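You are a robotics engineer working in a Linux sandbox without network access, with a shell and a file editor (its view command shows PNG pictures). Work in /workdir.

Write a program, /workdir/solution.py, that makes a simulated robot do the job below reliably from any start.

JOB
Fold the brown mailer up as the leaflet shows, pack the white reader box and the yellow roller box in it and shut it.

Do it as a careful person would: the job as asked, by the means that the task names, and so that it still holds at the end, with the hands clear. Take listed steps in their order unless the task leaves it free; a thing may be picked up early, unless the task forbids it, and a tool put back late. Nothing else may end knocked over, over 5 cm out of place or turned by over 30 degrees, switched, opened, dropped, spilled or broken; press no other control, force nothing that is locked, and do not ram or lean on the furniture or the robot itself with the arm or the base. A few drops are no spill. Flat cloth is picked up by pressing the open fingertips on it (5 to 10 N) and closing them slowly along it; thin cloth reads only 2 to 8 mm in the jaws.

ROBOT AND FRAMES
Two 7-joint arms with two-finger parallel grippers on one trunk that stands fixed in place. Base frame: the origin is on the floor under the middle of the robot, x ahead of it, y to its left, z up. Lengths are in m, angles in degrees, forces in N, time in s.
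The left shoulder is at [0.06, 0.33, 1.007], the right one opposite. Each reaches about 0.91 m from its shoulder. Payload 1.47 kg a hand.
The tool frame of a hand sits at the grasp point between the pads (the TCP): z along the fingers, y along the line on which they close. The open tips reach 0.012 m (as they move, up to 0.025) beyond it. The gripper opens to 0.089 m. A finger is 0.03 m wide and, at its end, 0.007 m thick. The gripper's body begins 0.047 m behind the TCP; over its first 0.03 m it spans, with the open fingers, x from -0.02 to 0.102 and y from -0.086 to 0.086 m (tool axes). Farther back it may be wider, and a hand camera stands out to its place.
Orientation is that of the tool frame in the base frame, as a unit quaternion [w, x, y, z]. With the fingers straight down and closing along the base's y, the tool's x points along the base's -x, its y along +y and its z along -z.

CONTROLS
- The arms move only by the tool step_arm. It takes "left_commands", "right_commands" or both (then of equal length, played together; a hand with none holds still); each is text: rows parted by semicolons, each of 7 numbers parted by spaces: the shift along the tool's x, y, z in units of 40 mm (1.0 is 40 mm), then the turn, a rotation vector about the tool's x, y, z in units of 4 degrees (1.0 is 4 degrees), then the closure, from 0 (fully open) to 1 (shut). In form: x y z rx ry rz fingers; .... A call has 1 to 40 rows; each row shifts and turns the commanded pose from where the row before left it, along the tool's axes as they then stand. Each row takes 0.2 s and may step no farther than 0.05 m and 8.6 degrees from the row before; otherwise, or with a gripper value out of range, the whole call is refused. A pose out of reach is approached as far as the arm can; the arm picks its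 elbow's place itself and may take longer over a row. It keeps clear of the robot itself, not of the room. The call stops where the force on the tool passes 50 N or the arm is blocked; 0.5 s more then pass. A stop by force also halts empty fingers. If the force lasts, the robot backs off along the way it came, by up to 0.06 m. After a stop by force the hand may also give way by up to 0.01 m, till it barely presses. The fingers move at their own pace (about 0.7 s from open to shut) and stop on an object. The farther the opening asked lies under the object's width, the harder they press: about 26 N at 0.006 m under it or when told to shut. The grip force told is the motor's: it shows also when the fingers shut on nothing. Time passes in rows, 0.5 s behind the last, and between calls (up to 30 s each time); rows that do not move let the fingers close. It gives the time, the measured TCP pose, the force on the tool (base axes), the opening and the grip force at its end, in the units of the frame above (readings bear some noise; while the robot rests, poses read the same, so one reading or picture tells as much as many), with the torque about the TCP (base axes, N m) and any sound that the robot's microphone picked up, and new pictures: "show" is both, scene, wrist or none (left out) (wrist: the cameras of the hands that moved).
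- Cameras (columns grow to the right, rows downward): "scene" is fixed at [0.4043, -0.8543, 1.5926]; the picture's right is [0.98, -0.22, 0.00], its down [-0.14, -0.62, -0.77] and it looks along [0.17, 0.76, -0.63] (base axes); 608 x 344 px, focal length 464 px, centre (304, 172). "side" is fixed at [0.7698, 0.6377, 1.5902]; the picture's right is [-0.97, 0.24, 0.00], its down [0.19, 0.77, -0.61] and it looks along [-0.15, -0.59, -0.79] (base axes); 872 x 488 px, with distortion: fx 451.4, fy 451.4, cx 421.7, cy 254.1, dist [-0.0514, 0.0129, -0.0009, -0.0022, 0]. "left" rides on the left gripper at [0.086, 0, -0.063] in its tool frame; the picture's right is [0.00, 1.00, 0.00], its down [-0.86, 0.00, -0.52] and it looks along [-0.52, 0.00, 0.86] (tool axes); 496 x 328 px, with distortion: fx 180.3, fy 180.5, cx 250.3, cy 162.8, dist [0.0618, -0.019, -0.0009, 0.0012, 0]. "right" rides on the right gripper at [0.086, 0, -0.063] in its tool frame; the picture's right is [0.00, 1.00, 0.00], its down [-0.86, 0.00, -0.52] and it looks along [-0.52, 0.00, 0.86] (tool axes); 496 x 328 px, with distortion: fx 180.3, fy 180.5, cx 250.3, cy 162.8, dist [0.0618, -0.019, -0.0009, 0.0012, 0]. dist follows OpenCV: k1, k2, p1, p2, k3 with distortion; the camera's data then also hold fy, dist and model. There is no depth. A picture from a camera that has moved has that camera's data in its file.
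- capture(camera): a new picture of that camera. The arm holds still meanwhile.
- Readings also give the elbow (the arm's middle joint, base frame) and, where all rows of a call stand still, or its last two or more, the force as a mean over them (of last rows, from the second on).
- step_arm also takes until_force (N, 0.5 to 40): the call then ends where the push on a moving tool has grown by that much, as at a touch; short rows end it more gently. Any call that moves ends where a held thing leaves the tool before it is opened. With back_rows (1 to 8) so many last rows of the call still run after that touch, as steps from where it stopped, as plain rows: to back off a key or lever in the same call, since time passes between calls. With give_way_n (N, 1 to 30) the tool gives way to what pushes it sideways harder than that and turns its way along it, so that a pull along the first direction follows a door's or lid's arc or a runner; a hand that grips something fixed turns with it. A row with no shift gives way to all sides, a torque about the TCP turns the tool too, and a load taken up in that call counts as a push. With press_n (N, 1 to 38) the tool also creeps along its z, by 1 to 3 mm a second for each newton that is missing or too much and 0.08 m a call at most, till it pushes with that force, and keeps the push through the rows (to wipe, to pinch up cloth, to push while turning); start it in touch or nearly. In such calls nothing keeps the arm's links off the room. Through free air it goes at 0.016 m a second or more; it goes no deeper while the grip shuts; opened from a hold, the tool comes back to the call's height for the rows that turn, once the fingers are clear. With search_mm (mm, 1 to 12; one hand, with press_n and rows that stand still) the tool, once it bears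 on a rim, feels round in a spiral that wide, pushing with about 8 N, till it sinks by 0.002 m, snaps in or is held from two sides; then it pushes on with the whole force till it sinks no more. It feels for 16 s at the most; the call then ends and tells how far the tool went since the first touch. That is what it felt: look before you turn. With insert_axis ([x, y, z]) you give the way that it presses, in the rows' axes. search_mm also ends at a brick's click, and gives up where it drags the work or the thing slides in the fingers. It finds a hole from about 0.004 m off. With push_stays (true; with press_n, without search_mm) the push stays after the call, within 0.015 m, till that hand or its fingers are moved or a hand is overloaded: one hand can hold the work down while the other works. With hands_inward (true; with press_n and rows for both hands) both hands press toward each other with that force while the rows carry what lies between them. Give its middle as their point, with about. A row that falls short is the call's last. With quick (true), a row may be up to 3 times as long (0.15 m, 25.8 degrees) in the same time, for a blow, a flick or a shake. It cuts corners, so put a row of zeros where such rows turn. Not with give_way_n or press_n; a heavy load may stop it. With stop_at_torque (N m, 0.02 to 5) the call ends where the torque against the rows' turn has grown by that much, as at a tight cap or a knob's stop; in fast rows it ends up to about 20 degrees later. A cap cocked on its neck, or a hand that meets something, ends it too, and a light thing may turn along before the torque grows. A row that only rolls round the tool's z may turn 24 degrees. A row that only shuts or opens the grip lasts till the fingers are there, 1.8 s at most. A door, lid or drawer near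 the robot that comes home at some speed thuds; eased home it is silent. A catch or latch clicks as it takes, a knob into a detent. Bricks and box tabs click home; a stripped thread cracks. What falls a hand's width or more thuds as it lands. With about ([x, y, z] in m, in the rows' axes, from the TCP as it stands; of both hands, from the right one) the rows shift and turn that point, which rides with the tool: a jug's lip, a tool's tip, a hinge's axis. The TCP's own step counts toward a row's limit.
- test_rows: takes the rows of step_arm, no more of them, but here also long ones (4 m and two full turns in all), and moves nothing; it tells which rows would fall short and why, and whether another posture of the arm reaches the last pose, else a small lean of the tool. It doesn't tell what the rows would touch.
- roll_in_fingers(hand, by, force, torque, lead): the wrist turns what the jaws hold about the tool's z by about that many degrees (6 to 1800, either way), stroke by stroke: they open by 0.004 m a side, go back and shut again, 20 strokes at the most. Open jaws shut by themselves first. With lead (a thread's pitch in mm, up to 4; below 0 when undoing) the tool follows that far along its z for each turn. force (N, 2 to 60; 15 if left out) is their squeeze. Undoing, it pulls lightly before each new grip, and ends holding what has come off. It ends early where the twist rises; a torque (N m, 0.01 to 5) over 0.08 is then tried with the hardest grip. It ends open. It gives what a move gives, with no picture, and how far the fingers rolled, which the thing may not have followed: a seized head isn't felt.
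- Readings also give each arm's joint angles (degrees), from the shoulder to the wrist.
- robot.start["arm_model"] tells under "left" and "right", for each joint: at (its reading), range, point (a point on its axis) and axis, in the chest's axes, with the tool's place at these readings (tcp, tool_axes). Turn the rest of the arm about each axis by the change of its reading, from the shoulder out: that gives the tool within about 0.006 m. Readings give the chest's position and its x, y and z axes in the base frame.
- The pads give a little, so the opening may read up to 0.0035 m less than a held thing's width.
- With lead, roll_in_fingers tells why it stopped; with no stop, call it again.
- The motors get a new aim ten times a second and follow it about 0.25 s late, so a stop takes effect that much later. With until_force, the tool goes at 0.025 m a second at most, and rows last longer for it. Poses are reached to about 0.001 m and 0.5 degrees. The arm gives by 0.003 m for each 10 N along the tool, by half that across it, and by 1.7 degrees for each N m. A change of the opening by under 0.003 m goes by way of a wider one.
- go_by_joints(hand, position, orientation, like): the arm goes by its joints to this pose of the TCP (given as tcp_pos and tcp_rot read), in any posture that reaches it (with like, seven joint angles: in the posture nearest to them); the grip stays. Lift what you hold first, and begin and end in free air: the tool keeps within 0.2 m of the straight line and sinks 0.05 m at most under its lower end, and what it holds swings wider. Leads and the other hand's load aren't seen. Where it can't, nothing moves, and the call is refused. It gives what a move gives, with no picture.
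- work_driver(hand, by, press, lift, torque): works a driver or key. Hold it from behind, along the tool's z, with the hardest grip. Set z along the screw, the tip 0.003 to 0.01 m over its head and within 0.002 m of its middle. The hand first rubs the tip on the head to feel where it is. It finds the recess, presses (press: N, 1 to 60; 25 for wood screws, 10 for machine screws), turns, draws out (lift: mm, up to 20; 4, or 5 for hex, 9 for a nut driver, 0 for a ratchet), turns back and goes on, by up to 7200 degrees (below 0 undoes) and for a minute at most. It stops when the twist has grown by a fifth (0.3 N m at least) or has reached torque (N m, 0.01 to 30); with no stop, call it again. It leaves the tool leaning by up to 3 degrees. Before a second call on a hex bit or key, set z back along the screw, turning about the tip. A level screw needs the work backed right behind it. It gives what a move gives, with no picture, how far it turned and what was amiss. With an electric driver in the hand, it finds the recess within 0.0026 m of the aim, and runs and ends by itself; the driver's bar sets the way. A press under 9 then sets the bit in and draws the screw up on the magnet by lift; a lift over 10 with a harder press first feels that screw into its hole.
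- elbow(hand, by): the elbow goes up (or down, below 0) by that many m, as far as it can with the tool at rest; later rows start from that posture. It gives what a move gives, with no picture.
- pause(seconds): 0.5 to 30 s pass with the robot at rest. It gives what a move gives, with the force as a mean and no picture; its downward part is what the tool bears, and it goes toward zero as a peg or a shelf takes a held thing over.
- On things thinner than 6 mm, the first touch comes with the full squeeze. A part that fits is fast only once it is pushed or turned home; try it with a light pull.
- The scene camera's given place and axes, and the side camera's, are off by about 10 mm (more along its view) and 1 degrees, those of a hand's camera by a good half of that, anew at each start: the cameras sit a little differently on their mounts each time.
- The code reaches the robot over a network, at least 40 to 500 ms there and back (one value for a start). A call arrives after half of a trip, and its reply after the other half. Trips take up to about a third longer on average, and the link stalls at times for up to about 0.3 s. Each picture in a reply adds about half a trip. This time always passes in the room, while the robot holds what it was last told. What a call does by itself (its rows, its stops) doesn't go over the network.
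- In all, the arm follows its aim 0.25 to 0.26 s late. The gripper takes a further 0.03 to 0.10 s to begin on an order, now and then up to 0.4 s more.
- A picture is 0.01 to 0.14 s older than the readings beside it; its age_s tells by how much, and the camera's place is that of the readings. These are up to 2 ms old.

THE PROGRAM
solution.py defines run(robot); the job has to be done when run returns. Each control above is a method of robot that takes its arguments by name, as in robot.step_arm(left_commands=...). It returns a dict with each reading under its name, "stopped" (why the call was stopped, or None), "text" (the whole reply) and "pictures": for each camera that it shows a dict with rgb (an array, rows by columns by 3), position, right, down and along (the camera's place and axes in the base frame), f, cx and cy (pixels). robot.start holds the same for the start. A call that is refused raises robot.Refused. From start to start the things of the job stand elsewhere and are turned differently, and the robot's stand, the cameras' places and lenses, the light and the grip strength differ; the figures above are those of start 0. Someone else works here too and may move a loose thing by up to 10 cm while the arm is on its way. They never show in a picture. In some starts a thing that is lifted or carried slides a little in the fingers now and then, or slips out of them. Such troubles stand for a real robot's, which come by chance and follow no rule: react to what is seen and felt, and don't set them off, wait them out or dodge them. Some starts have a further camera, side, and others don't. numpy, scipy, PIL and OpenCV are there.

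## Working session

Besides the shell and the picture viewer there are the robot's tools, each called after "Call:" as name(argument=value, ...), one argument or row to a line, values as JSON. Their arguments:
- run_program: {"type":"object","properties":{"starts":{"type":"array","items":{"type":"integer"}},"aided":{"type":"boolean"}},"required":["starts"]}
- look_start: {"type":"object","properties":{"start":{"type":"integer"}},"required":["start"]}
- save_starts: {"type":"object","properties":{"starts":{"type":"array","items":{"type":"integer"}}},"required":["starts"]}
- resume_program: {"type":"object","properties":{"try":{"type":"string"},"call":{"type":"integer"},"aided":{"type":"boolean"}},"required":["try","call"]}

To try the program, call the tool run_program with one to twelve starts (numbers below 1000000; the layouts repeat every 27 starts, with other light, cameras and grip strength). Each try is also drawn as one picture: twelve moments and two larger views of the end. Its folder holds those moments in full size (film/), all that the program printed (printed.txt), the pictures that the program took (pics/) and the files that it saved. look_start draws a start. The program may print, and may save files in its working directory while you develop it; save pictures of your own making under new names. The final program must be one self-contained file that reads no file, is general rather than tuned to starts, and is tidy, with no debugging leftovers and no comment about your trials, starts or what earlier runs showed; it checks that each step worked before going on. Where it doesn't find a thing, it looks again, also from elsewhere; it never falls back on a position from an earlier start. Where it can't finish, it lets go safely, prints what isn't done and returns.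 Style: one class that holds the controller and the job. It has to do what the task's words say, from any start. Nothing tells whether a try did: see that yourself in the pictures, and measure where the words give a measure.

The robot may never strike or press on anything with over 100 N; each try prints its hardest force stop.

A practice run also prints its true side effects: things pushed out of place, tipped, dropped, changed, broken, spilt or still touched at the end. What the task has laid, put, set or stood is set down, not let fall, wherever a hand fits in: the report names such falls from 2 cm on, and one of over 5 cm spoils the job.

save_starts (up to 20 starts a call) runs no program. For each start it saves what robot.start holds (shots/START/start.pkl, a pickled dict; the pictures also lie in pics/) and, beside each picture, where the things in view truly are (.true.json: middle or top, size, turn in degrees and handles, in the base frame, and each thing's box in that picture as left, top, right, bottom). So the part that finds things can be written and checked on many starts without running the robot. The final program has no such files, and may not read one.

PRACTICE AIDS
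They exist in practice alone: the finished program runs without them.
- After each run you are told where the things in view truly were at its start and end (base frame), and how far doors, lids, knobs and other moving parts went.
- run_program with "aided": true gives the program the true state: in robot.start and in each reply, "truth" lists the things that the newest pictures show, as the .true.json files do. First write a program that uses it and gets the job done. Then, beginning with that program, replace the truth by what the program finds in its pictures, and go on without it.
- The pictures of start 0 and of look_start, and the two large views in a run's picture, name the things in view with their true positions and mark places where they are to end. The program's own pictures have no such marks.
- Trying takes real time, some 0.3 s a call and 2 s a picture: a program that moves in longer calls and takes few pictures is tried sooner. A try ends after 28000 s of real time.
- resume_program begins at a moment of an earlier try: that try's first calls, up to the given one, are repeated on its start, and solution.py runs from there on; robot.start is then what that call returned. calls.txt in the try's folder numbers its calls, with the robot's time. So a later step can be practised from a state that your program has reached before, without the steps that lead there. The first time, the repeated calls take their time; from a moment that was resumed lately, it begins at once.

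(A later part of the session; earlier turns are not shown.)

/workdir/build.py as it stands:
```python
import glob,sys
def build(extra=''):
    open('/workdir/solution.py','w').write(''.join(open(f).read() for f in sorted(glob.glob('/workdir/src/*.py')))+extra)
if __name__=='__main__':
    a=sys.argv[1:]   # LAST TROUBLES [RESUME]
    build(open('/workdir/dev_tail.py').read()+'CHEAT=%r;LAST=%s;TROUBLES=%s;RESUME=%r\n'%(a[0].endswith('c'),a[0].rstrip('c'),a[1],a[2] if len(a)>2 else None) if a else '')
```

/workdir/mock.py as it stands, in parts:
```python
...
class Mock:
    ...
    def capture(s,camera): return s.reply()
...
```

View /workdir/runs/068_start2024/film.png

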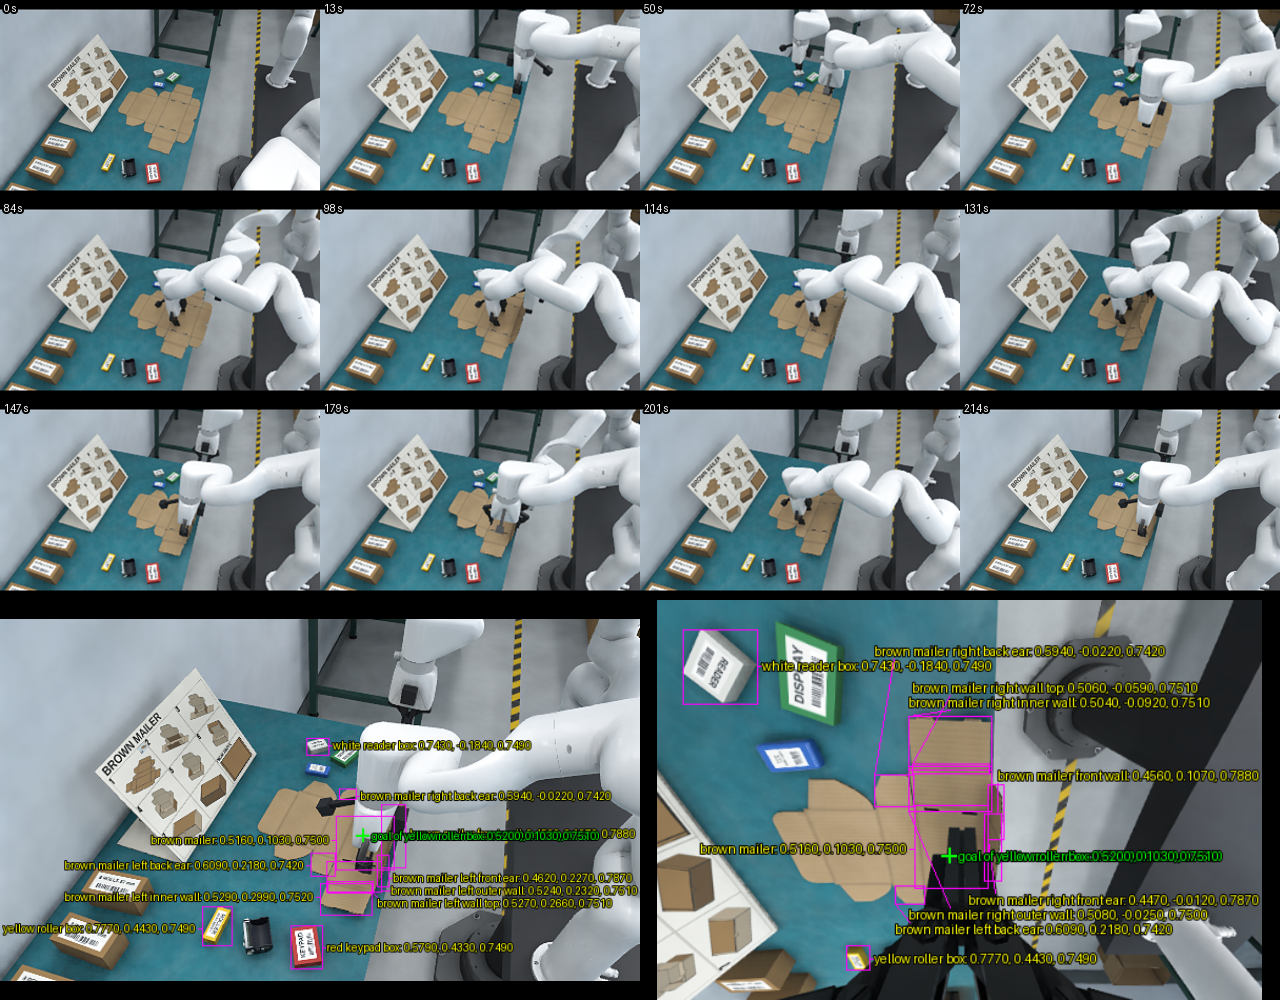

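```bash
cd /workdir && cat dev_tail.py && cat lg.py full.py && python build.py 5 2
```

```text
# ---- development harness
import pickle, json, os, sys, time
np.set_printoptions(suppress=True, precision=1, linewidth=200)
class Quit(BaseException): pass
class Spy:
    def __init__(s, r): s.r = r; s.Refused = r.Refused; s.start = r.start; s.T = {}; s.new = {}
    def __getattr__(s, n):
        def f(**k):
            rep = getattr(s.r, n)(**k); t = rep.get('truth')
            if t is not None:
                for x in (t['things'] if isinstance(t, dict) else t): s.T[x['name']] = s.new[x['name']] = x
            return rep
        return f
LOG = open('log.txt', 'w'); RAW = open('raw.txt', 'w')
def log(*a): print(*a, file=LOG, flush=True)
def short(n): return ''.join(w[0] for w in n.split()) if ' ' in n else n
class Dev(MailerJob):
    q = 0
    def where(s):
        f = sys._getframe(2)
        while f.f_code.co_name in ('move', 'push', 'press', 'settle', 'park', 'ready', 'check', 'carry', 'note', 'swing', 'strokes'): f = f.f_back
        return '%s:%d' % (f.f_code.co_name, f.f_lineno)
    def true(s): return {n[13:]: x['now'] for n, x in s.robot.new.items() if 'now' in x and n.startswith('brown mailer')}
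    def note(s, r):
        super().note(r); w = s.where()
        ex = [l[:170] for l in r['text'].split('\n') if 'reach' in l or l.startswith('heard') or 'stopped' in l]
        log('%6.1f' % r['clock'], w, *[f'{HAND[h][0].upper()} {s.tip(h)} {s.opening(h):.0f} F{s.force(h)}' for h in HAND],
            'G%.0f,%.0f' % (r['right_grip_force'], r['left_grip_force']), ' '.join('%s%.0f' % (short(n), a) for n, a in s.true().items() if abs(a) > .5), *['\n   !! ' + e for e in ex])
        s.robot.new.clear(); print(r['clock'], w, r['text'], file=RAW, flush=True)
    def fit(s, *a, **k):
        r = super().fit(*a, **k); s.q = max(s.q, r[1]); return r
    def look(s, *f):
        w = s.where(); s.robot.new.clear(); before = s.state()
        moved = False; s.q = 0
        try: moved = super().look(*f); return moved
        except RuntimeError:
            if not (CHEAT and s.robot.new): raise
            return False
        finally:
            m = s.robot.new.get('brown mailer'); T = s.true()
            e = 'no truth (%.1f %.1f %.1f)' % (*s.origin[:2], s.yaw) if m is None else 'err %s %.1f at %.0f %.0f %.1f tilt %s' % ((s.axes.T @ (s.origin - np.array(m['centre']) * 1000))[:2], wrap(s.yaw - m['yaw']), *s.origin[:2], s.yaw, m['tilt'])
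            log('  LOOK', w, 'q%.2f' % s.q, e, ' '.join('%s%s%.0f/%s' % ('*' * (n in f), short(n), a, '%.0f' % T[n] if n in T else '') for n, a in s.angle.items() if n in f or (abs(a - T[n]) > 2 if n in T else False)))
            pickle.dump((before, s.state(), T, m, f, s.mount, s.reading['clock']), open('look_%05.1f.pkl' % s.reading['clock'], 'wb'))
            if CHEAT:
                if m is not None and m['tilt'] < 2 and (np.abs(s.origin[:2] - np.array(m['centre'][:2]) * 1000).max() > 3 or abs(wrap(s.yaw - m['yaw'])) > 1.6):
                    s.set_frame(np.array(m['centre'][:2]) * 1000, m['yaw']); log('   CHEAT pose')
                if m is not None and abs(s.angle['base'] - m['tilt']) > 4: s.angle['base'] = m['tilt']
                for n in T:
                    if abs(s.angle[n] - T[n]) > 6: s.angle[n] = T[n]
    def find_box(s, n, v):
        b = super().find_box(n, v); t = s.robot.T.get(n, {}); log('  BOX', n, b, t.get('centre'), t.get('yaw')); return b
    def choose_grasp(s, b):
        r = super().choose_grasp(b); log('  GRASP', r); return r
    def plan_route(s, b, e):
        r = super().plan_route(b, e); log('  ROUTE', e, r[0], r[-1], len(r)); pickle.dump((b, e, r, s.state(), s.mount), open('route.pkl', 'wb')); return r
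    def attempt(s, what, *a):
        i = [x[0] for x in s.stages()].index(what)
        if i < s.first: return True
        if i > LAST: raise Quit
        log('== STAGE', i, what, s.reading['clock'])
        pickle.dump({k: v for k, v in s.__dict__.items() if k not in ('robot', 'reading')} | dict(first=i), open('stage%d.pkl' % i, 'wb'))
        return super().attempt(what, *a)
    def let_go(s):
        log('== TROUBLE', repr(sys.exc_info()[1])); s.troubles += 1
        if s.troubles > TROUBLES: raise Quit
        super().let_go()
def run(robot):
    spy = Spy(robot)
    if RESUME:
        j = Dev.__new__(Dev); j.__dict__.update(pickle.load(open(RESUME, 'rb'))); j.robot = spy; j.reading = robot.start
    else:
        j = Dev(spy); j.first = 0
    j.troubles = 0
    try: j.run()
    except Quit: print('quit at', j.reading['clock'])
"""lg.py RUN_DIR t0 t1 [all|look] : compact view of log.txt"""
import sys,re
d,t0,t1=sys.argv[1],float(sys.argv[2]),float(sys.argv[3]); mode=sys.argv[4] if len(sys.argv)>4 else ''
t=0; prev={}; pa={}
for l in open('runs/'+d+'/log.txt'):
    m=re.match(r'\s*([\d.]+) (\S+) R \[(.*?)\] (\d+) F\[(.*?)\] L \[(.*?)\] (\d+) F\[(.*?)\] ?(.*)',l)
    if m:
        t=float(m[1]); out=[]
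        for h,(p,o,F) in (('R',m.group(3,4,5)),('L',m.group(6,7,8))):
            p=[float(x) for x in p.split()]; F=[float(x) for x in F.split()]; v=p+[float(o)]+[f/2.5 for f in F]
            if h not in prev or max(abs(a-b) for a,b in zip(v,prev[h]))>1.2:
                out.append('%s(%.0f %.0f %.0f)o%s'%(h,*p,o)+(' F%.0f,%.0f,%.0f'%tuple(F) if max(map(abs,F))>1.9 else '')); prev[h]=v
        g=re.match(r'G(-?\d+),(-?\d+)',m[9])
        if g and max(abs(int(g[1])-pa.get('G1',0)),abs(int(g[2])-pa.get('G2',0)))>2: out.append(g[0]); pa['G1'],pa['G2']=int(g[1]),int(g[2])
        for k,a in re.findall(r'([a-z]+)(-?\d+)',m[9]):
            if abs(int(a)-pa.get(k,0))>1: out.append(k+a); pa[k]=int(a)
        if t0<=t<=t1 and mode!='look' and (mode=='all' or not m[2].startswith(('survey','release')) and re.search(r' F|[a-z]{2}-?\d',' '.join(out))): print('%.0f'%t,m[2].split(':')[0][:9]+':'+m[2].split(':')[1],*out)
    elif t0<=t<=t1 and not (mode=='nolook' and 'LOOK' in l): print(re.sub(r'\s+',' ',l.replace('np.float32','').replace('array',''))[:190])
"""full.py RUN t0 t1 names : all lines with chosen angles"""
import re,sys
d,t0,t1=sys.argv[1],float(sys.argv[2]),float(sys.argv[3]); names=sys.argv[4].replace(',','|'); t=0
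for l in open('runs/'+d+'/log.txt'):
    m=re.match(r'\s*([\d.]+) (\S+) R \[(.*?)\] (\d+) F\[(.*?)\] L \[(.*?)\] (\d+) F\[(.*?)\]',l)
    f=lambda s:','.join('%.0f'%float(x) for x in s.split())
    if m:
        t=float(m[1])
        if t0<t<t1: print('%.0f'%t,m[2][:8]+m[2][-5:],'R',f(m[3]),'o'+m[4],'F'+f(m[5]),'L',f(m[6]),'o'+m[7],'F'+f(m[8]),*re.findall(r'\b(?:%s)-?\d+'%names,l))
    elif t0<t<t1: print(re.sub(r'\s+',' ',l)[:140])
```

View /workdir/runs/068_start2024/film/07_131s.png

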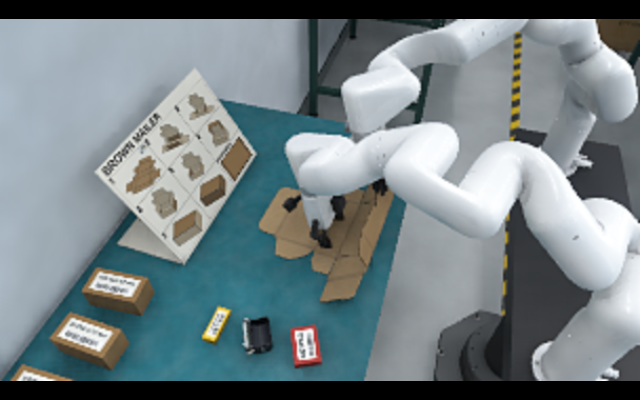

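Call:
run_program(
  starts=[2024,2013],
  aided=true,
)

```text
start 2024: the program ran to its end; ended at 239 s after 120 calls; force stops 0; side effects: spares front is still touched; picture: runs/069_start2024/film.png
truly, at the start (base frame, m): brown mailer middle [0.578, 0.096, 0.741], turned -93.0 degrees; white reader box middle [0.743, -0.184, 0.749], turned 39.0 degrees; brown mailer inside top [0.582, 0.095, 0.743], turned -93.0 degrees; yellow roller box middle [0.777, 0.443, 0.749], turned 89.0 degrees; cover sheet middle [0.66, 0.72, 0.776], turned 0.0 degrees
truly, at the end (base frame, m): brown mailer middle [0.509, 0.102, 0.742], turned -93.0 degrees; white reader box middle [0.743, -0.184, 0.749], turned 39.0 degrees; brown mailer inside top [0.513, 0.102, 0.743], turned -93.0 degrees; yellow roller box middle [0.777, 0.443, 0.749], turned 89.0 degrees; brown mailer front wall middle [0.445, 0.106, 0.771], turned to 74.2 degrees (shut 90.0, open 0.0); brown mailer right front ear middle [0.462, 0.004, 0.776], turned to 74.8 degrees (shut 90.0, open 0.0); brown mailer right outer wall middle [0.502, -0.026, 0.742], turned to 0.1 degrees (shut 90.0, open 0.0); brown mailer right back ear middle [0.55, -0.002, 0.778], turned to 75.2 degrees (shut 90.0, open 0.0); brown mailer right wall top middle [0.5, -0.06, 0.742], turned to -0.0 degrees (shut 90.0, open 0.0); brown mailer back wall middle [0.579, 0.098, 0.769], turned to 64.9 degrees (shut 90.0, open 0.0); brown mailer left front ear middle [0.474, 0.206, 0.776], turned to 75.3 degrees (shut 90.0, open 0.0); brown mailer right inner wall middle [0.498, -0.093, 0.742], turned to -0.0 degrees (shut 90.0, open 0.0); brown mailer left back ear middle [0.562, 0.2, 0.778], turned to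 75.9 degrees (shut 90.0, open 0.0); brown mailer lid middle [0.614, 0.096, 0.847], turned to 0.6 degrees (shut 90.0, open 0.0); brown mailer right lid wing middle [0.608, -0.013, 0.847], turned to 0.3 degrees (shut 90.0, open 0.0); brown mailer left outer wall middle [0.517, 0.231, 0.742], turned to 0.1 degrees (shut 90.0, open 0.0)
truly, parts that move: brown mailer right inner wall turns from 90 (shut) to 0 (open) degrees: 0 at the start, 0 to 0 on the way, -0 at the end; brown mailer right wall top turns from 90 (shut) to 0 (open) degrees: 0 at the start, 0 to 0 on the way, -0 at the end; brown mailer right front ear turns from 90 (shut) to 0 (open) degrees: -0 at the start, -17.2 to 145.7 on the way, 74.8 at the end; brown mailer right outer wall turns from 90 (shut) to 0 (open) degrees: -0 at the start, -0 to 0.2 on the way, 0.1 at the end; brown mailer right back ear turns from 90 (shut) to 0 (open) degrees: 0 at the start, -4.6 to 147.3 on the way, 75.2 at the end; brown mailer front wall turns from 90 (shut) to 0 (open) degrees: 0 at the start, -1.3 to 143.4 on the way, 74.2 at the end; brown mailer right lid wing turns from 90 (shut) to 0 (open) degrees: 0 at the start, 0 to 0.3 on the way, 0.3 at the end; brown mailer left front ear turns from 90 (shut) to 0 (open) degrees: -0 at the start, -17.2 to 147.5 on the way, 75.3 at the end
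quit at 238.3

start 2013: the program ran to its end; ended at 236 s after 120 calls; force stops 0; side effects: spares front is still touched; picture: runs/069_start2013/film.png
truly, at the start (base frame, m): brown mailer middle [0.482, 0.138, 0.741], turned -88.0 degrees; white reader box middle [0.618, -0.132, 0.749], turned -2.0 degrees; brown mailer inside top [0.486, 0.138, 0.743], turned -88.0 degrees; yellow roller box middle [0.704, 0.342, 0.749], turned -111.0 degrees; spare printer module middle [0.486, 0.434, 0.756], turned -91.0 degrees; brown mailer left inner wall middle [0.473, 0.334, 0.741], turned to 0.0 degrees (shut 90.0, open 0.0); red keypad box middle [0.375, 0.412, 0.749], turned -101.0 degrees; brown mailer left wall top middle [0.475, 0.301, 0.741], turned to 0.0 degrees (shut 90.0, open 0.0); brown mailer left outer wall middle [0.476, 0.267, 0.741], turned to -0.0 degrees (shut 90.0, open 0.0); brown mailer left back ear middle [0.562, 0.262, 0.741], turned to 0.0 degrees (shut 90.0, open 0.0); brown mailer left front ear middle [0.391, 0.254, 0.741], turned to -0.0 degrees (shut 90.0, open 0.0); brown mailer left lid wing middle [0.65, 0.255, 0.741], turned to 0.0 degrees (shut 90.0, open 0.0); cover sheet middle [0.51, 0.72, 0.776], turned 0.0 degrees; sheet rest middle [0.51, 0.72, 0.757], turned 0.0 degrees; brown mailer back wall middle [0.569, 0.142, 0.741], turned to -0.0 degrees (shut 90.0, open 0.0)
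truly, at the end (base frame, m): brown mailer middle [0.45, 0.074, 0.742], turned -90.0 degrees; white reader box middle [0.618, -0.132, 0.749], turned -2.0 degrees; brown mailer inside top [0.454, 0.074, 0.743], turned -90.0 degrees; yellow roller box middle [0.704, 0.342, 0.749], turned -111.0 degrees; brown mailer front wall middle [0.385, 0.074, 0.771], turned to 74.2 degrees (shut 90.0, open 0.0); brown mailer right front ear middle [0.408, -0.026, 0.776], turned to 77.6 degrees (shut 90.0, open 0.0); brown mailer right outer wall middle [0.449, -0.055, 0.742], turned to 0.2 degrees (shut 90.0, open 0.0); brown mailer right back ear middle [0.496, -0.026, 0.778], turned to 77.5 degrees (shut 90.0, open 0.0); brown mailer right wall top middle [0.449, -0.089, 0.742], turned to -0.0 degrees (shut 90.0, open 0.0); brown mailer back wall middle [0.519, 0.074, 0.769], turned to 64.4 degrees (shut 90.0, open 0.0); brown mailer left front ear middle [0.409, 0.176, 0.776], turned to 74.8 degrees (shut 90.0, open 0.0); brown mailer right inner wall middle [0.449, -0.122, 0.742], turned to -0.0 degrees (shut 90.0, open 0.0); brown mailer left back ear middle [0.497, 0.175, 0.778], turned to 75.9 degrees (shut 90.0, open 0.0); brown mailer lid middle [0.556, 0.074, 0.846], turned to 0.5 degrees (shut 90.0, open 0.0); brown mailer left outer wall middle [0.45, 0.203, 0.742], turned to 0.2 degrees (shut 90.0, open 0.0); brown mailer right lid wing middle [0.555, -0.036, 0.847], turned to 0.4 degrees (shut 90.0, open 0.0)
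truly, parts that move: brown mailer left inner wall turns from 90 (shut) to 0 (open) degrees: 0 at the start, 0 to 0.1 on the way, 0.1 at the end; brown mailer left wall top turns from 90 (shut) to 0 (open) degrees: 0 at the start, -0.1 to 0 on the way, -0.1 at the end; brown mailer left outer wall turns from 90 (shut) to 0 (open) degrees: -0 at the start, -0 to 0.3 on the way, 0.2 at the end; brown mailer left back ear turns from 90 (shut) to 0 (open) degrees: 0 at the start, -4.8 to 149 on the way, 75.9 at the end; brown mailer left front ear turns from 90 (shut) to 0 (open) degrees: -0 at the start, -13.6 to 146.9 on the way, 74.8 at the end; brown mailer left lid wing turns from 90 (shut) to 0 (open) degrees: 0 at the start, 0 to 0.9 on the way, 0.9 at the end; brown mailer back wall turns from 90 (shut) to 0 (open) degrees: -0 at the start, -0 to 139.5 on the way, 64.4 at the end; brown mailer right inner wall turns from 90 (shut) to 0 (open) degrees: 0 at the start, 0 to 0 on the way, -0 at the end
quit at 235.0
```

```bash
cd /workdir && python lg.py 069_start2024 100 150 all; cat runs/068_start2013/calls.txt | sed -n 95,135p | tr '\n' ';'; cat > /tmp/peek.py <<'EOF'
def run(robot):
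    print(robot.start['text'])
    for c in ('scene','side','left','right'):
        try: robot.capture(camera=c)
        except Exception as e: print(c,e)
EOF
cp /tmp/peek.py solution.py
```

```text
100 fold_fron:1009 R(78 -94 84)o0 rfe-6 fw73 lfe-6
102 fold_fron:1013 R(198 -17 211)o0
105 fold_fron:1013 R(201 -17 210)o0
 LOOK fold_front_wall:1014 q0.92 err [ 1.9 -0.5] 0.4 at 513 99 -93.6 tilt 0 *fw74/73 rfe-1/-6 lfe0/-6 
== STAGE 2 start the back crease 104.9 
107 start_bac:1029 L(-20 12 11)o89 G22,0
109 hold_flat:937 L(-30 91 11)o89
112 hold_flat:938 L(-30 92 7)o89 F-1,-5,31
113 hold_fron:948
 LOOK hold_front_wall:949 q0.95 err [ 1.8 -0.7] 0.6 at 513 99 -93.4 tilt 0 lfe-0/-6 
118 hold_fron:951 R(50 -61 21)o3 F0,0,3 G25,1 fw75
122 start_bac:1032 R(50 -1 115)o3 F5,-4,0 bw55 fw49 lid2
124 start_bac:1032 R(50 -45 71)o3 bw25 fw63
125 release:926 R(50 -46 70)o3 L(-30 92 86)o89
128 release:928 L(-198 -41 209)o89
130 start_bac:1035 R(50 -62 21)o3 F-1,-1,2 fw75 bw20
133 start_bac:1037 L(-198 -42 210)o89
 LOOK start_back_crease:1038 q0.88 err [ 0.4 -0.2] -0.3 at 513 102 -93.3 tilt 0 *bw19/20 rfe-1/-6 lfe-3/-6 
== STAGE 3 fold up the back wall 132.6 
135 fold_back:1053 R(52 -61 21)o3 F-2,-0,4
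137 hold_flat:937 L(-205 -1 7)o71
140 hold_flat:938 L(-205 -1 3)o75 F2,-2,25 G25,12
141 release:921 R(53 -62 22)o31 G0,12 fw73
143 release:926 R(53 -83 102)o31
145 release:928 R(199 -20 212)o31
 LOOK fold_back_wall:1058 q0.91 err [ 1.1 -0.1] -0.2 at 513 100 -93.2 tilt 0 rfe-2/-6 
150 fold_back:1059 R(201 -19 210)o31 L(-207 -1 3)o75 F1,-4,25
95 198.7 s step_arm;96 202.1 s step_arm;97 206.2 s step_arm;98 209.1 s step_arm;99 214.0 s step_arm;100 216.2 s step_arm;101 219.7 s step_arm;102 220.0 s capture;103 220.4 s capture;104 222.2 s step_arm;105 223.2 s step_arm;106 224.9 s step_arm;107 227.0 s step_arm;108 228.2 s go_by_joints;109 229.4 s go_by_joints;110 229.7 s capture;111 230.0 s capture;112 234.1 s step_arm;113 236.0 s step_arm;114 236.3 s capture;115 236.7 s capture;116 239.3 s step_arm;117 242.2 s step_arm;118 245.2 s step_arm;119 247.5 s step_arm;120 250.5 s step_arm;121 252.6 s step_arm;122 254.2 s step_arm;123 254.4 s capture;124 254.8 s capture;125 259.9 s go_by_joints;126 261.8 s step_arm;127 262.1 s capture;128 262.4 s capture;129 264.7 s step_arm;130 267.1 s step_arm;131 269.8 s step_arm;132 272.8 s step_arm;133 275.7 s step_arm;134 275.9 s capture;135 276.3 s capture;
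```

Call:
resume_program(
  try="068_start2024",
  call=60,
  aided=true,
)

```text
start 2024: the program ran to its end; ended at 133 s after 4 calls; force stops 0; side effects: spares front is still touched; spares back is still touched; picture: runs/070_start2024/film.png
truly, at the start (base frame, m): brown mailer middle [0.578, 0.096, 0.741], turned -93.0 degrees; white reader box middle [0.743, -0.184, 0.749], turned 39.0 degrees; brown mailer inside top [0.582, 0.095, 0.743], turned -93.0 degrees; yellow roller box middle [0.777, 0.443, 0.749], turned 89.0 degrees; cover sheet middle [0.66, 0.72, 0.776], turned 0.0 degrees
truly, at the end (base frame, m): brown mailer middle [0.528, 0.1, 0.779], turned -94.0 degrees; white reader box middle [0.743, -0.184, 0.749], turned 39.0 degrees; brown mailer inside top [0.532, 0.1, 0.777], turned -94.0 degrees; yellow roller box middle [0.777, 0.443, 0.749], turned 89.0 degrees; brown mailer back wall middle [0.601, 0.095, 0.742], turned to 40.3 degrees (shut 90.0, open 0.0); brown mailer front wall middle [0.501, 0.102, 0.842], turned to 80.2 degrees (shut 90.0, open 0.0); brown mailer right front ear middle [0.491, -0.018, 0.841], turned to -2.7 degrees (shut 90.0, open 0.0); brown mailer lid middle [0.686, 0.089, 0.742], turned to 1.4 degrees (shut 90.0, open 0.0); brown mailer left back ear middle [0.608, 0.215, 0.742], turned to 0.3 degrees (shut 90.0, open 0.0); brown mailer left lid wing middle [0.694, 0.198, 0.743], turned to 0.7 degrees (shut 90.0, open 0.0); brown mailer right outer wall middle [0.519, -0.029, 0.779], turned to 0.1 degrees (shut 90.0, open 0.0); brown mailer left outer wall middle [0.537, 0.229, 0.779], turned to 0.7 degrees (shut 90.0, open 0.0); brown mailer right back ear middle [0.592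, -0.025, 0.742], turned to 0.1 degrees (shut 90.0, open 0.0); brown mailer right wall top middle [0.517, -0.063, 0.779], turned to 0.0 degrees (shut 90.0, open 0.0); brown mailer right lid wing middle [0.68, -0.02, 0.742], turned to 0.3 degrees (shut 90.0, open 0.0); brown mailer left wall top middle [0.539, 0.262, 0.779], turned to 0.0 degrees (shut 90.0, open 0.0)
truly, parts that move: brown mailer right inner wall turns from 90 (shut) to 0 (open) degrees: 0 at the start, 0 to 0 on the way, 0 at the end; brown mailer right wall top turns from 90 (shut) to 0 (open) degrees: 0 at the start, 0 to 0 on the way, 0 at the end; brown mailer right front ear turns from 90 (shut) to 0 (open) degrees: -0 at the start, -12.4 to -0 on the way, -2.7 at the end; brown mailer right outer wall turns from 90 (shut) to 0 (open) degrees: -0 at the start, -0 to 0.1 on the way, 0.1 at the end; brown mailer right back ear turns from 90 (shut) to 0 (open) degrees: 0 at the start, 0 to 0.1 on the way, 0.1 at the end; brown mailer front wall turns from 90 (shut) to 0 (open) degrees: 0 at the start, -0.8 to 141.7 on the way, 80.2 at the end; brown mailer right lid wing turns from 90 (shut) to 0 (open) degrees: 0 at the start, 0 to 0.3 on the way, 0.3 at the end; brown mailer left front ear turns from 90 (shut) to 0 (open) degrees: -0 at the start, -12.4 to 0.2 on the way, -2.7 at the end
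clock: 131.1
left_tcp_pos: [0.6104, 0.1208, 0.7578]
left_tcp_rot: [-0.003, 0.989, -0.03, -0.143]
left_force: [-5.2, 1.7, 31.1]
left_still pressing with: 30
left_moment: [0.13, -0.24, 0.19]
left_opening: 0.0897
left_grip_force: 1.9
left_joint angles: [14.9, 50.9, 6.1, 75.0, -0.2, 70.1, 16.1]
left_elbow: [0.3093, 0.2562, 1.1535]
right_tcp_pos: [0.5139, 0.0481, 0.8786]
right_tcp_rot: [-0.09, -0.678, 0.723, 0.096]
right_force: [-7.6, -1.8, 2.7]
right_moment: [-0.11, 0.54, -0.08]
right_opening: 0.0065
right_grip_force: 27.1
right_joint angles: [33.4, 38.1, 3.9, 76.7, 7.5, 77.0, 127.9]
right_elbow: [0.2431, -0.2053, 1.2076]
right joints allow a turn about the tool's z of: [40.0, -100.0]
chest position: [-0.0009, -0.0002, 1.0069]
chest axes: [[1.0, 0.0, 0.001], [0.0, 1.0, 0.0002], [-0.001, -0.0002, 1.0]]
```

Call:
resume_program(
  try="068_start2024",
  call=59,
  aided=true,
)

```text
start 2024: the program ran to its end; ended at 129 s after 4 calls; force stops 0; side effects: spares front is still touched; spares back is still touched; picture: runs/071_start2024/film.png
truly, at the start (base frame, m): brown mailer middle [0.578, 0.096, 0.741], turned -93.0 degrees; white reader box middle [0.743, -0.184, 0.749], turned 39.0 degrees; brown mailer inside top [0.582, 0.095, 0.743], turned -93.0 degrees; yellow roller box middle [0.777, 0.443, 0.749], turned 89.0 degrees; cover sheet middle [0.66, 0.72, 0.776], turned 0.0 degrees
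truly, at the end (base frame, m): brown mailer middle [0.514, 0.101, 0.742], turned -94.0 degrees; white reader box middle [0.743, -0.184, 0.749], turned 39.0 degrees; brown mailer inside top [0.518, 0.101, 0.743], turned -94.0 degrees; yellow roller box middle [0.777, 0.443, 0.749], turned 89.0 degrees; brown mailer back wall middle [0.601, 0.095, 0.741], turned to -0.1 degrees (shut 90.0, open 0.0); brown mailer front wall middle [0.45, 0.105, 0.771], turned to 74.8 degrees (shut 90.0, open 0.0); brown mailer right front ear middle [0.441, -0.014, 0.769], turned to -2.7 degrees (shut 90.0, open 0.0); brown mailer lid middle [0.686, 0.089, 0.741], turned to 0.1 degrees (shut 90.0, open 0.0); brown mailer left back ear middle [0.608, 0.215, 0.742], turned to 0.2 degrees (shut 90.0, open 0.0); brown mailer right outer wall middle [0.505, -0.028, 0.742], turned to 0.0 degrees (shut 90.0, open 0.0); brown mailer left lid wing middle [0.694, 0.198, 0.742], turned to 0.4 degrees (shut 90.0, open 0.0); brown mailer right wall top middle [0.503, -0.062, 0.742], turned to 0.0 degrees (shut 90.0, open 0.0); brown mailer left outer wall middle [0.523, 0.23, 0.742], turned to 0.0 degrees (shut 90.0, open 0.0); brown mailer right back ear middle [0.591, -0.025, 0.742], turned to 0.1 degrees (shut 90.0, open 0.0); brown mailer right lid wing middle [0.679, -0.02, 0.742], turned to 0.2 degrees (shut 90.0, open 0.0); brown mailer tuck flap middle [0.768, 0.084, 0.742], turned to -0.0 degrees (shut 90.0, open 0.0)
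truly, parts that move: brown mailer right inner wall turns from 90 (shut) to 0 (open) degrees: 0 at the start, 0 to 0 on the way, 0 at the end; brown mailer right wall top turns from 90 (shut) to 0 (open) degrees: 0 at the start, 0 to 0 on the way, 0 at the end; brown mailer right front ear turns from 90 (shut) to 0 (open) degrees: -0 at the start, -12.4 to -0 on the way, -2.7 at the end; brown mailer right outer wall turns from 90 (shut) to 0 (open) degrees: -0 at the start, -0 to -0 on the way, 0 at the end; brown mailer right back ear turns from 90 (shut) to 0 (open) degrees: 0 at the start, 0 to 0.1 on the way, 0.1 at the end; brown mailer front wall turns from 90 (shut) to 0 (open) degrees: 0 at the start, -0.8 to 141.7 on the way, 74.8 at the end; brown mailer right lid wing turns from 90 (shut) to 0 (open) degrees: 0 at the start, 0 to 0.2 on the way, 0.2 at the end; brown mailer left front ear turns from 90 (shut) to 0 (open) degrees: -0 at the start, -12.4 to 0.2 on the way, -2.7 at the end
clock: 127.3
left_tcp_pos: [0.6102, 0.1208, 0.7578]
left_tcp_rot: [-0.003, 0.989, -0.03, -0.143]
left_force: [-5.8, 1.8, 31.5]
left_still pressing with: 30
left_moment: [0.16, -0.23, 0.24]
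left_opening: 0.0897
left_grip_force: 1.8
left_joint angles: [15.0, 50.9, 6.1, 75.0, -0.2, 70.2, 16.1]
left_elbow: [0.3093, 0.2562, 1.1535]
right_tcp_pos: [0.4429, 0.0536, 0.7835]
right_tcp_rot: [0.091, -0.677, 0.724, -0.096]
right_force: [-1.7, 0.0, 0.7]
right_moment: [-0.01, 0.04, -0.01]
right_opening: 0.0029
right_grip_force: 24.9
right_joint angles: [54.3, 24.9, -7.1, 120.5, -20.0, 26.7, 159.2]
right_elbow: [0.1651, -0.1953, 1.2536]
right joints allow a turn about the tool's z of: [70.0, -360.0]
chest position: [-0.0007, -0.0001, 1.0069]
chest axes: [[1.0, 0.0, 0.0008], [0.0, 1.0, 0.0001], [-0.0008, -0.0001, 1.0]]
```

Call:
resume_program(
  try="068_start2024",
  call=80,
  aided=true,
)

```text
start 2024: the program ran to its end; ended at 169 s after 4 calls; force stops 1, the hardest at 50 N; side effects: spares front is still touched; spares back is still touched; picture: runs/072_start2024/film.png
truly, at the start (base frame, m): brown mailer middle [0.578, 0.096, 0.741], turned -93.0 degrees; white reader box middle [0.743, -0.184, 0.749], turned 39.0 degrees; brown mailer inside top [0.582, 0.095, 0.743], turned -93.0 degrees; yellow roller box middle [0.777, 0.443, 0.749], turned 89.0 degrees; cover sheet middle [0.66, 0.72, 0.776], turned 0.0 degrees
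truly, at the end (base frame, m): brown mailer middle [0.55, 0.1, 0.803], turned -94.0 degrees; white reader box middle [0.743, -0.184, 0.749], turned 39.0 degrees; brown mailer inside top [0.554, 0.099, 0.8], turned -94.0 degrees; yellow roller box middle [0.777, 0.443, 0.749], turned 89.0 degrees; brown mailer back wall middle [0.609, 0.095, 0.748], turned to 46.9 degrees (shut 90.0, open 0.0); brown mailer front wall middle [0.529, 0.101, 0.881], turned to 44.8 degrees (shut 90.0, open 0.0); brown mailer right front ear middle [0.519, -0.018, 0.88], turned to -2.7 degrees (shut 90.0, open 0.0); brown mailer lid middle [0.694, 0.089, 0.741], turned to 12.4 degrees (shut 90.0, open 0.0); brown mailer left back ear middle [0.616, 0.215, 0.748], turned to 0.3 degrees (shut 90.0, open 0.0); brown mailer right outer wall middle [0.541, -0.029, 0.803], turned to 0.5 degrees (shut 90.0, open 0.0); brown mailer left lid wing middle [0.702, 0.198, 0.742], turned to 1.0 degrees (shut 90.0, open 0.0); brown mailer left outer wall middle [0.56, 0.228, 0.803], turned to 0.9 degrees (shut 90.0, open 0.0); brown mailer right wall top middle [0.539, -0.063, 0.803], turned to 0.0 degrees (shut 90.0, open 0.0); brown mailer right back ear middle [0.599, -0.024, 0.748], turned to 0.1 degrees (shut 90.0, open 0.0); brown mailer left wall top middle [0.563, 0.262, 0.803], turned to 0.0 degrees (shut 90.0, open 0.0); brown mailer right lid wing middle [0.686, -0.02, 0.742], turned to 0.3 degrees (shut 90.0, open 0.0)
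truly, parts that move: brown mailer back wall turns from 90 (shut) to 0 (open) degrees: 40.3 at the start, 8.9 to 46.9 on the way, 46.9 at the end; brown mailer front wall turns from 90 (shut) to 0 (open) degrees: 80 at the start, 44.8 to 85.3 on the way, 44.8 at the end; brown mailer right front ear turns from 90 (shut) to 0 (open) degrees: -2.7 at the start, -2.7 to -2.7 on the way, -2.7 at the end; brown mailer lid turns from 90 (shut) to 0 (open) degrees: 1.4 at the start, -0.2 to 12.4 on the way, 12.4 at the end; brown mailer left back ear turns from 90 (shut) to 0 (open) degrees: 0.3 at the start, 0.3 to 0.3 on the way, 0.3 at the end; brown mailer left lid wing turns from 90 (shut) to 0 (open) degrees: 0.7 at the start, 0.7 to 1 on the way, 1 at the end; brown mailer right outer wall turns from 90 (shut) to 0 (open) degrees: 0 at the start, 0 to 0.8 on the way, 0.5 at the end; brown mailer left outer wall turns from 90 (shut) to 0 (open) degrees: 0.7 at the start, 0.5 to 1.2 on the way, 0.9 at the end
clock: 166.9
left_tcp_pos: [0.6216, 0.1241, 0.7593]
left_tcp_rot: [-0.005, 0.99, -0.036, -0.138]
left_force: [-4.1, 1.9, 31.7]
left_still pressing with: 30
left_moment: [0.1, -0.27, 0.02]
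left_opening: 0.0897
left_grip_force: 2.0
left_joint angles: [14.1, 52.5, 6.9, 72.0, -1.4, 71.2, 15.6]
left_elbow: [0.3143, 0.2582, 1.1465]
right_tcp_pos: [0.5238, 0.0504, 0.8764]
right_tcp_rot: [-0.083, -0.677, 0.726, 0.091]
right_force: [-1.8, -0.2, -3.4]
right_moment: [0.07, 0.11, -0.25]
right_opening: 0.0033
right_grip_force: 24.8
right_joint angles: [32.0, 39.5, 5.6, 74.9, 5.9, 76.5, 128.8]
right_elbow: [0.2491, -0.2053, 1.2026]
right joints allow a turn about the tool's z of: [50.0, -100.0]
chest position: [-0.0007, -0.0001, 1.0069]
chest axes: [[1.0, 0.0, 0.0007], [0.0, 1.0, 0.0001], [-0.0007, -0.0001, 1.0]]
stops so far: 1, the hardest at 50 N
```

Call:
resume_program(
  try="068_start2013",
  call=103,
  aided=false,
)

```text
start 2013: the program ran to its end; ended at 222 s after 4 calls; force stops 0; side effects: spares front is still touched; picture: runs/073_start2013/film.png
truly, at the start (base frame, m): brown mailer middle [0.482, 0.138, 0.741], turned -88.0 degrees; white reader box middle [0.618, -0.132, 0.749], turned -2.0 degrees; brown mailer inside top [0.486, 0.138, 0.743], turned -88.0 degrees; yellow roller box middle [0.704, 0.342, 0.749], turned -111.0 degrees; spare printer module middle [0.486, 0.434, 0.756], turned -91.0 degrees; brown mailer left inner wall middle [0.473, 0.334, 0.741], turned to 0.0 degrees (shut 90.0, open 0.0); red keypad box middle [0.375, 0.412, 0.749], turned -101.0 degrees; brown mailer left wall top middle [0.475, 0.301, 0.741], turned to 0.0 degrees (shut 90.0, open 0.0); brown mailer left outer wall middle [0.476, 0.267, 0.741], turned to -0.0 degrees (shut 90.0, open 0.0); brown mailer left back ear middle [0.562, 0.262, 0.741], turned to 0.0 degrees (shut 90.0, open 0.0); brown mailer left front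 ear middle [0.391, 0.254, 0.741], turned to -0.0 degrees (shut 90.0, open 0.0); brown mailer left lid wing middle [0.65, 0.255, 0.741], turned to 0.0 degrees (shut 90.0, open 0.0); cover sheet middle [0.51, 0.72, 0.776], turned 0.0 degrees; sheet rest middle [0.51, 0.72, 0.757], turned 0.0 degrees; brown mailer back wall middle [0.569, 0.142, 0.741], turned to -0.0 degrees (shut 90.0, open 0.0)
truly, at the end (base frame, m): brown mailer middle [0.429, 0.078, 0.742], turned -91.0 degrees; white reader box middle [0.618, -0.132, 0.749], turned -2.0 degrees; brown mailer inside top [0.433, 0.078, 0.743], turned -91.0 degrees; yellow roller box middle [0.704, 0.342, 0.749], turned -111.0 degrees; brown mailer front wall middle [0.364, 0.079, 0.771], turned to 74.8 degrees (shut 90.0, open 0.0); brown mailer left front ear middle [0.365, 0.199, 0.769], turned to -3.5 degrees (shut 90.0, open 0.0); brown mailer left outer wall middle [0.431, 0.207, 0.742], turned to 0.3 degrees (shut 90.0, open 0.0); brown mailer left wall top middle [0.431, 0.241, 0.742], turned to -0.1 degrees (shut 90.0, open 0.0); brown mailer back wall middle [0.499, 0.077, 0.769], turned to 62.6 degrees (shut 90.0, open 0.0); brown mailer right front ear middle [0.386, -0.023, 0.776], turned to 74.8 degrees (shut 90.0, open 0.0); brown mailer left back ear middle [0.501, 0.197, 0.767], turned to -1.0 degrees (shut 90.0, open 0.0); brown mailer left inner wall middle [0.432, 0.274, 0.742], turned to 0.1 degrees (shut 90.0, open 0.0); brown mailer right back ear middle [0.475, -0.022, 0.779], turned to 80.0 degrees (shut 90.0, open 0.0); brown mailer right outer wall middle [0.427, -0.051, 0.742], turned to 0.1 degrees (shut 90.0, open 0.0); brown mailer lid middle [0.538, 0.076, 0.845], turned to 0.6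 degrees (shut 90.0, open 0.0); brown mailer left lid wing middle [0.54, 0.186, 0.846], turned to 0.9 degrees (shut 90.0, open 0.0)
truly, parts that move: brown mailer left inner wall turns from 90 (shut) to 0 (open) degrees: 0 at the start, -0.1 to 0.1 on the way, 0.1 at the end; brown mailer left wall top turns from 90 (shut) to 0 (open) degrees: 0 at the start, -0.1 to 0.1 on the way, -0.1 at the end; brown mailer left outer wall turns from 90 (shut) to 0 (open) degrees: -0 at the start, -0.2 to 0.3 on the way, 0.3 at the end; brown mailer left back ear turns from 90 (shut) to 0 (open) degrees: 0 at the start, -4.5 to 0.3 on the way, -1 at the end; brown mailer left front ear turns from 90 (shut) to 0 (open) degrees: -0 at the start, -13.9 to -0 on the way, -3.5 at the end; brown mailer left lid wing turns from 90 (shut) to 0 (open) degrees: 0 at the start, 0 to 1 on the way, 0.9 at the end; brown mailer back wall turns from 90 (shut) to 0 (open) degrees: -0 at the start, -0.1 to 139.2 on the way, 62.6 at the end; brown mailer right inner wall turns from 90 (shut) to 0 (open) degrees: 0 at the start, 0 to 0 on the way, -0 at the end
taken
```

Call:
resume_program(
  try="068_start2013",
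  call=104,
  aided=false,
)

```text
start 2013: the program ran to its end; ended at 224 s after 4 calls; force stops 1, the hardest at 50 N; side effects: none; picture: runs/074_start2013/film.png
truly, at the start (base frame, m): brown mailer middle [0.482, 0.138, 0.741], turned -88.0 degrees; white reader box middle [0.618, -0.132, 0.749], turned -2.0 degrees; brown mailer inside top [0.486, 0.138, 0.743], turned -88.0 degrees; yellow roller box middle [0.704, 0.342, 0.749], turned -111.0 degrees; spare printer module middle [0.486, 0.434, 0.756], turned -91.0 degrees; brown mailer left inner wall middle [0.473, 0.334, 0.741], turned to 0.0 degrees (shut 90.0, open 0.0); red keypad box middle [0.375, 0.412, 0.749], turned -101.0 degrees; brown mailer left wall top middle [0.475, 0.301, 0.741], turned to 0.0 degrees (shut 90.0, open 0.0); brown mailer left outer wall middle [0.476, 0.267, 0.741], turned to -0.0 degrees (shut 90.0, open 0.0); brown mailer left back ear middle [0.562, 0.262, 0.741], turned to 0.0 degrees (shut 90.0, open 0.0); brown mailer left front ear middle [0.391, 0.254, 0.741], turned to -0.0 degrees (shut 90.0, open 0.0); brown mailer left lid wing middle [0.65, 0.255, 0.741], turned to 0.0 degrees (shut 90.0, open 0.0); cover sheet middle [0.51, 0.72, 0.776], turned 0.0 degrees; sheet rest middle [0.51, 0.72, 0.757], turned 0.0 degrees; brown mailer back wall middle [0.569, 0.142, 0.741], turned to -0.0 degrees (shut 90.0, open 0.0)
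truly, at the end (base frame, m): brown mailer middle [0.429, 0.078, 0.741], turned -91.0 degrees; white reader box middle [0.618, -0.132, 0.749], turned -2.0 degrees; brown mailer inside top [0.433, 0.078, 0.743], turned -91.0 degrees; yellow roller box middle [0.704, 0.342, 0.749], turned -111.0 degrees; brown mailer front wall middle [0.363, 0.079, 0.77], turned to 72.4 degrees (shut 90.0, open 0.0); brown mailer left front ear middle [0.364, 0.199, 0.769], turned to -3.5 degrees (shut 90.0, open 0.0); brown mailer left outer wall middle [0.431, 0.207, 0.742], turned to 0.3 degrees (shut 90.0, open 0.0); brown mailer left wall top middle [0.431, 0.241, 0.742], turned to -0.1 degrees (shut 90.0, open 0.0); brown mailer back wall middle [0.499, 0.077, 0.769], turned to 62.5 degrees (shut 90.0, open 0.0); brown mailer right front ear middle [0.385, -0.023, 0.777], turned to 74.8 degrees (shut 90.0, open 0.0); brown mailer left back ear middle [0.501, 0.197, 0.767], turned to -1.0 degrees (shut 90.0, open 0.0); brown mailer left inner wall middle [0.432, 0.274, 0.742], turned to 0.1 degrees (shut 90.0, open 0.0); brown mailer right back ear middle [0.475, -0.022, 0.779], turned to 80.0 degrees (shut 90.0, open 0.0); brown mailer right outer wall middle [0.427, -0.051, 0.742], turned to 0.1 degrees (shut 90.0, open 0.0); brown mailer lid middle [0.538, 0.076, 0.845], turned to 0.6 degrees (shut 90.0, open 0.0); brown mailer left lid wing middle [0.54, 0.186, 0.845], turned to 0.9 degrees (shut 90.0, open 0.0)
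truly, parts that move: brown mailer left inner wall turns from 90 (shut) to 0 (open) degrees: 0 at the start, 0 to 0.1 on the way, 0.1 at the end; brown mailer left wall top turns from 90 (shut) to 0 (open) degrees: 0 at the start, -0.1 to 0 on the way, -0.1 at the end; brown mailer left outer wall turns from 90 (shut) to 0 (open) degrees: -0 at the start, -0 to 0.3 on the way, 0.3 at the end; brown mailer left back ear turns from 90 (shut) to 0 (open) degrees: 0 at the start, -1 to 0 on the way, -1 at the end; brown mailer left front ear turns from 90 (shut) to 0 (open) degrees: -0 at the start, -3.5 to -0 on the way, -3.5 at the end; brown mailer left lid wing turns from 90 (shut) to 0 (open) degrees: 0 at the start, 0 to 0.9 on the way, 0.9 at the end; brown mailer back wall turns from 90 (shut) to 0 (open) degrees: -0 at the start, -0 to 62.6 on the way, 62.5 at the end; brown mailer front wall turns from 90 (shut) to 0 (open) degrees: 74.8 at the start, 72.4 to 74.8 on the way, 72.4 at the end
clock: 222.2
left_tcp_pos: [0.3642, 0.1262, 0.7658]
left_tcp_rot: [0.09, 0.706, 0.696, 0.095]
left_force: [0.3, 0.3, -0.1]
left_moment: [0.0, 0.04, 0.01]
left_opening: 0.0099
left_grip_force: 0.0
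left_joint angles: [-24.5, 6.9, 53.5, 155.0, -59.9, 14.9, 175.0]
left_elbow: [0.1374, 0.3192, 1.2926]
right_tcp_pos: [0.4013, -0.1261, 0.9759]
right_tcp_rot: [-0.002, -0.601, 0.799, 0.001]
right_force: [-0.4, -0.4, -0.6]
right_moment: [-0.01, 0.03, 0.01]
right_opening: 0.0
right_grip_force: 22.6
right_joint angles: [28.5, -13.9, 2.1, 130.0, 0.7, 64.1, 136.3]
right_elbow: [0.0419, -0.3394, 1.3029]
left joints allow a turn about the tool's z of: [360.0, 0.0]
chest position: [-0.0, -0.0001, 1.007]
chest axes: [[1.0, 0.0, -0.0001], [0.0, 1.0, -0.0001], [0.0001, 0.0001, 1.0]]
stops so far: 1, the hardest at 50 N
stopped in row 2 (left hand): the force on the tool passed its limit at 50 N (the readings are from after the stop); the commanded pose is now the measured one
```

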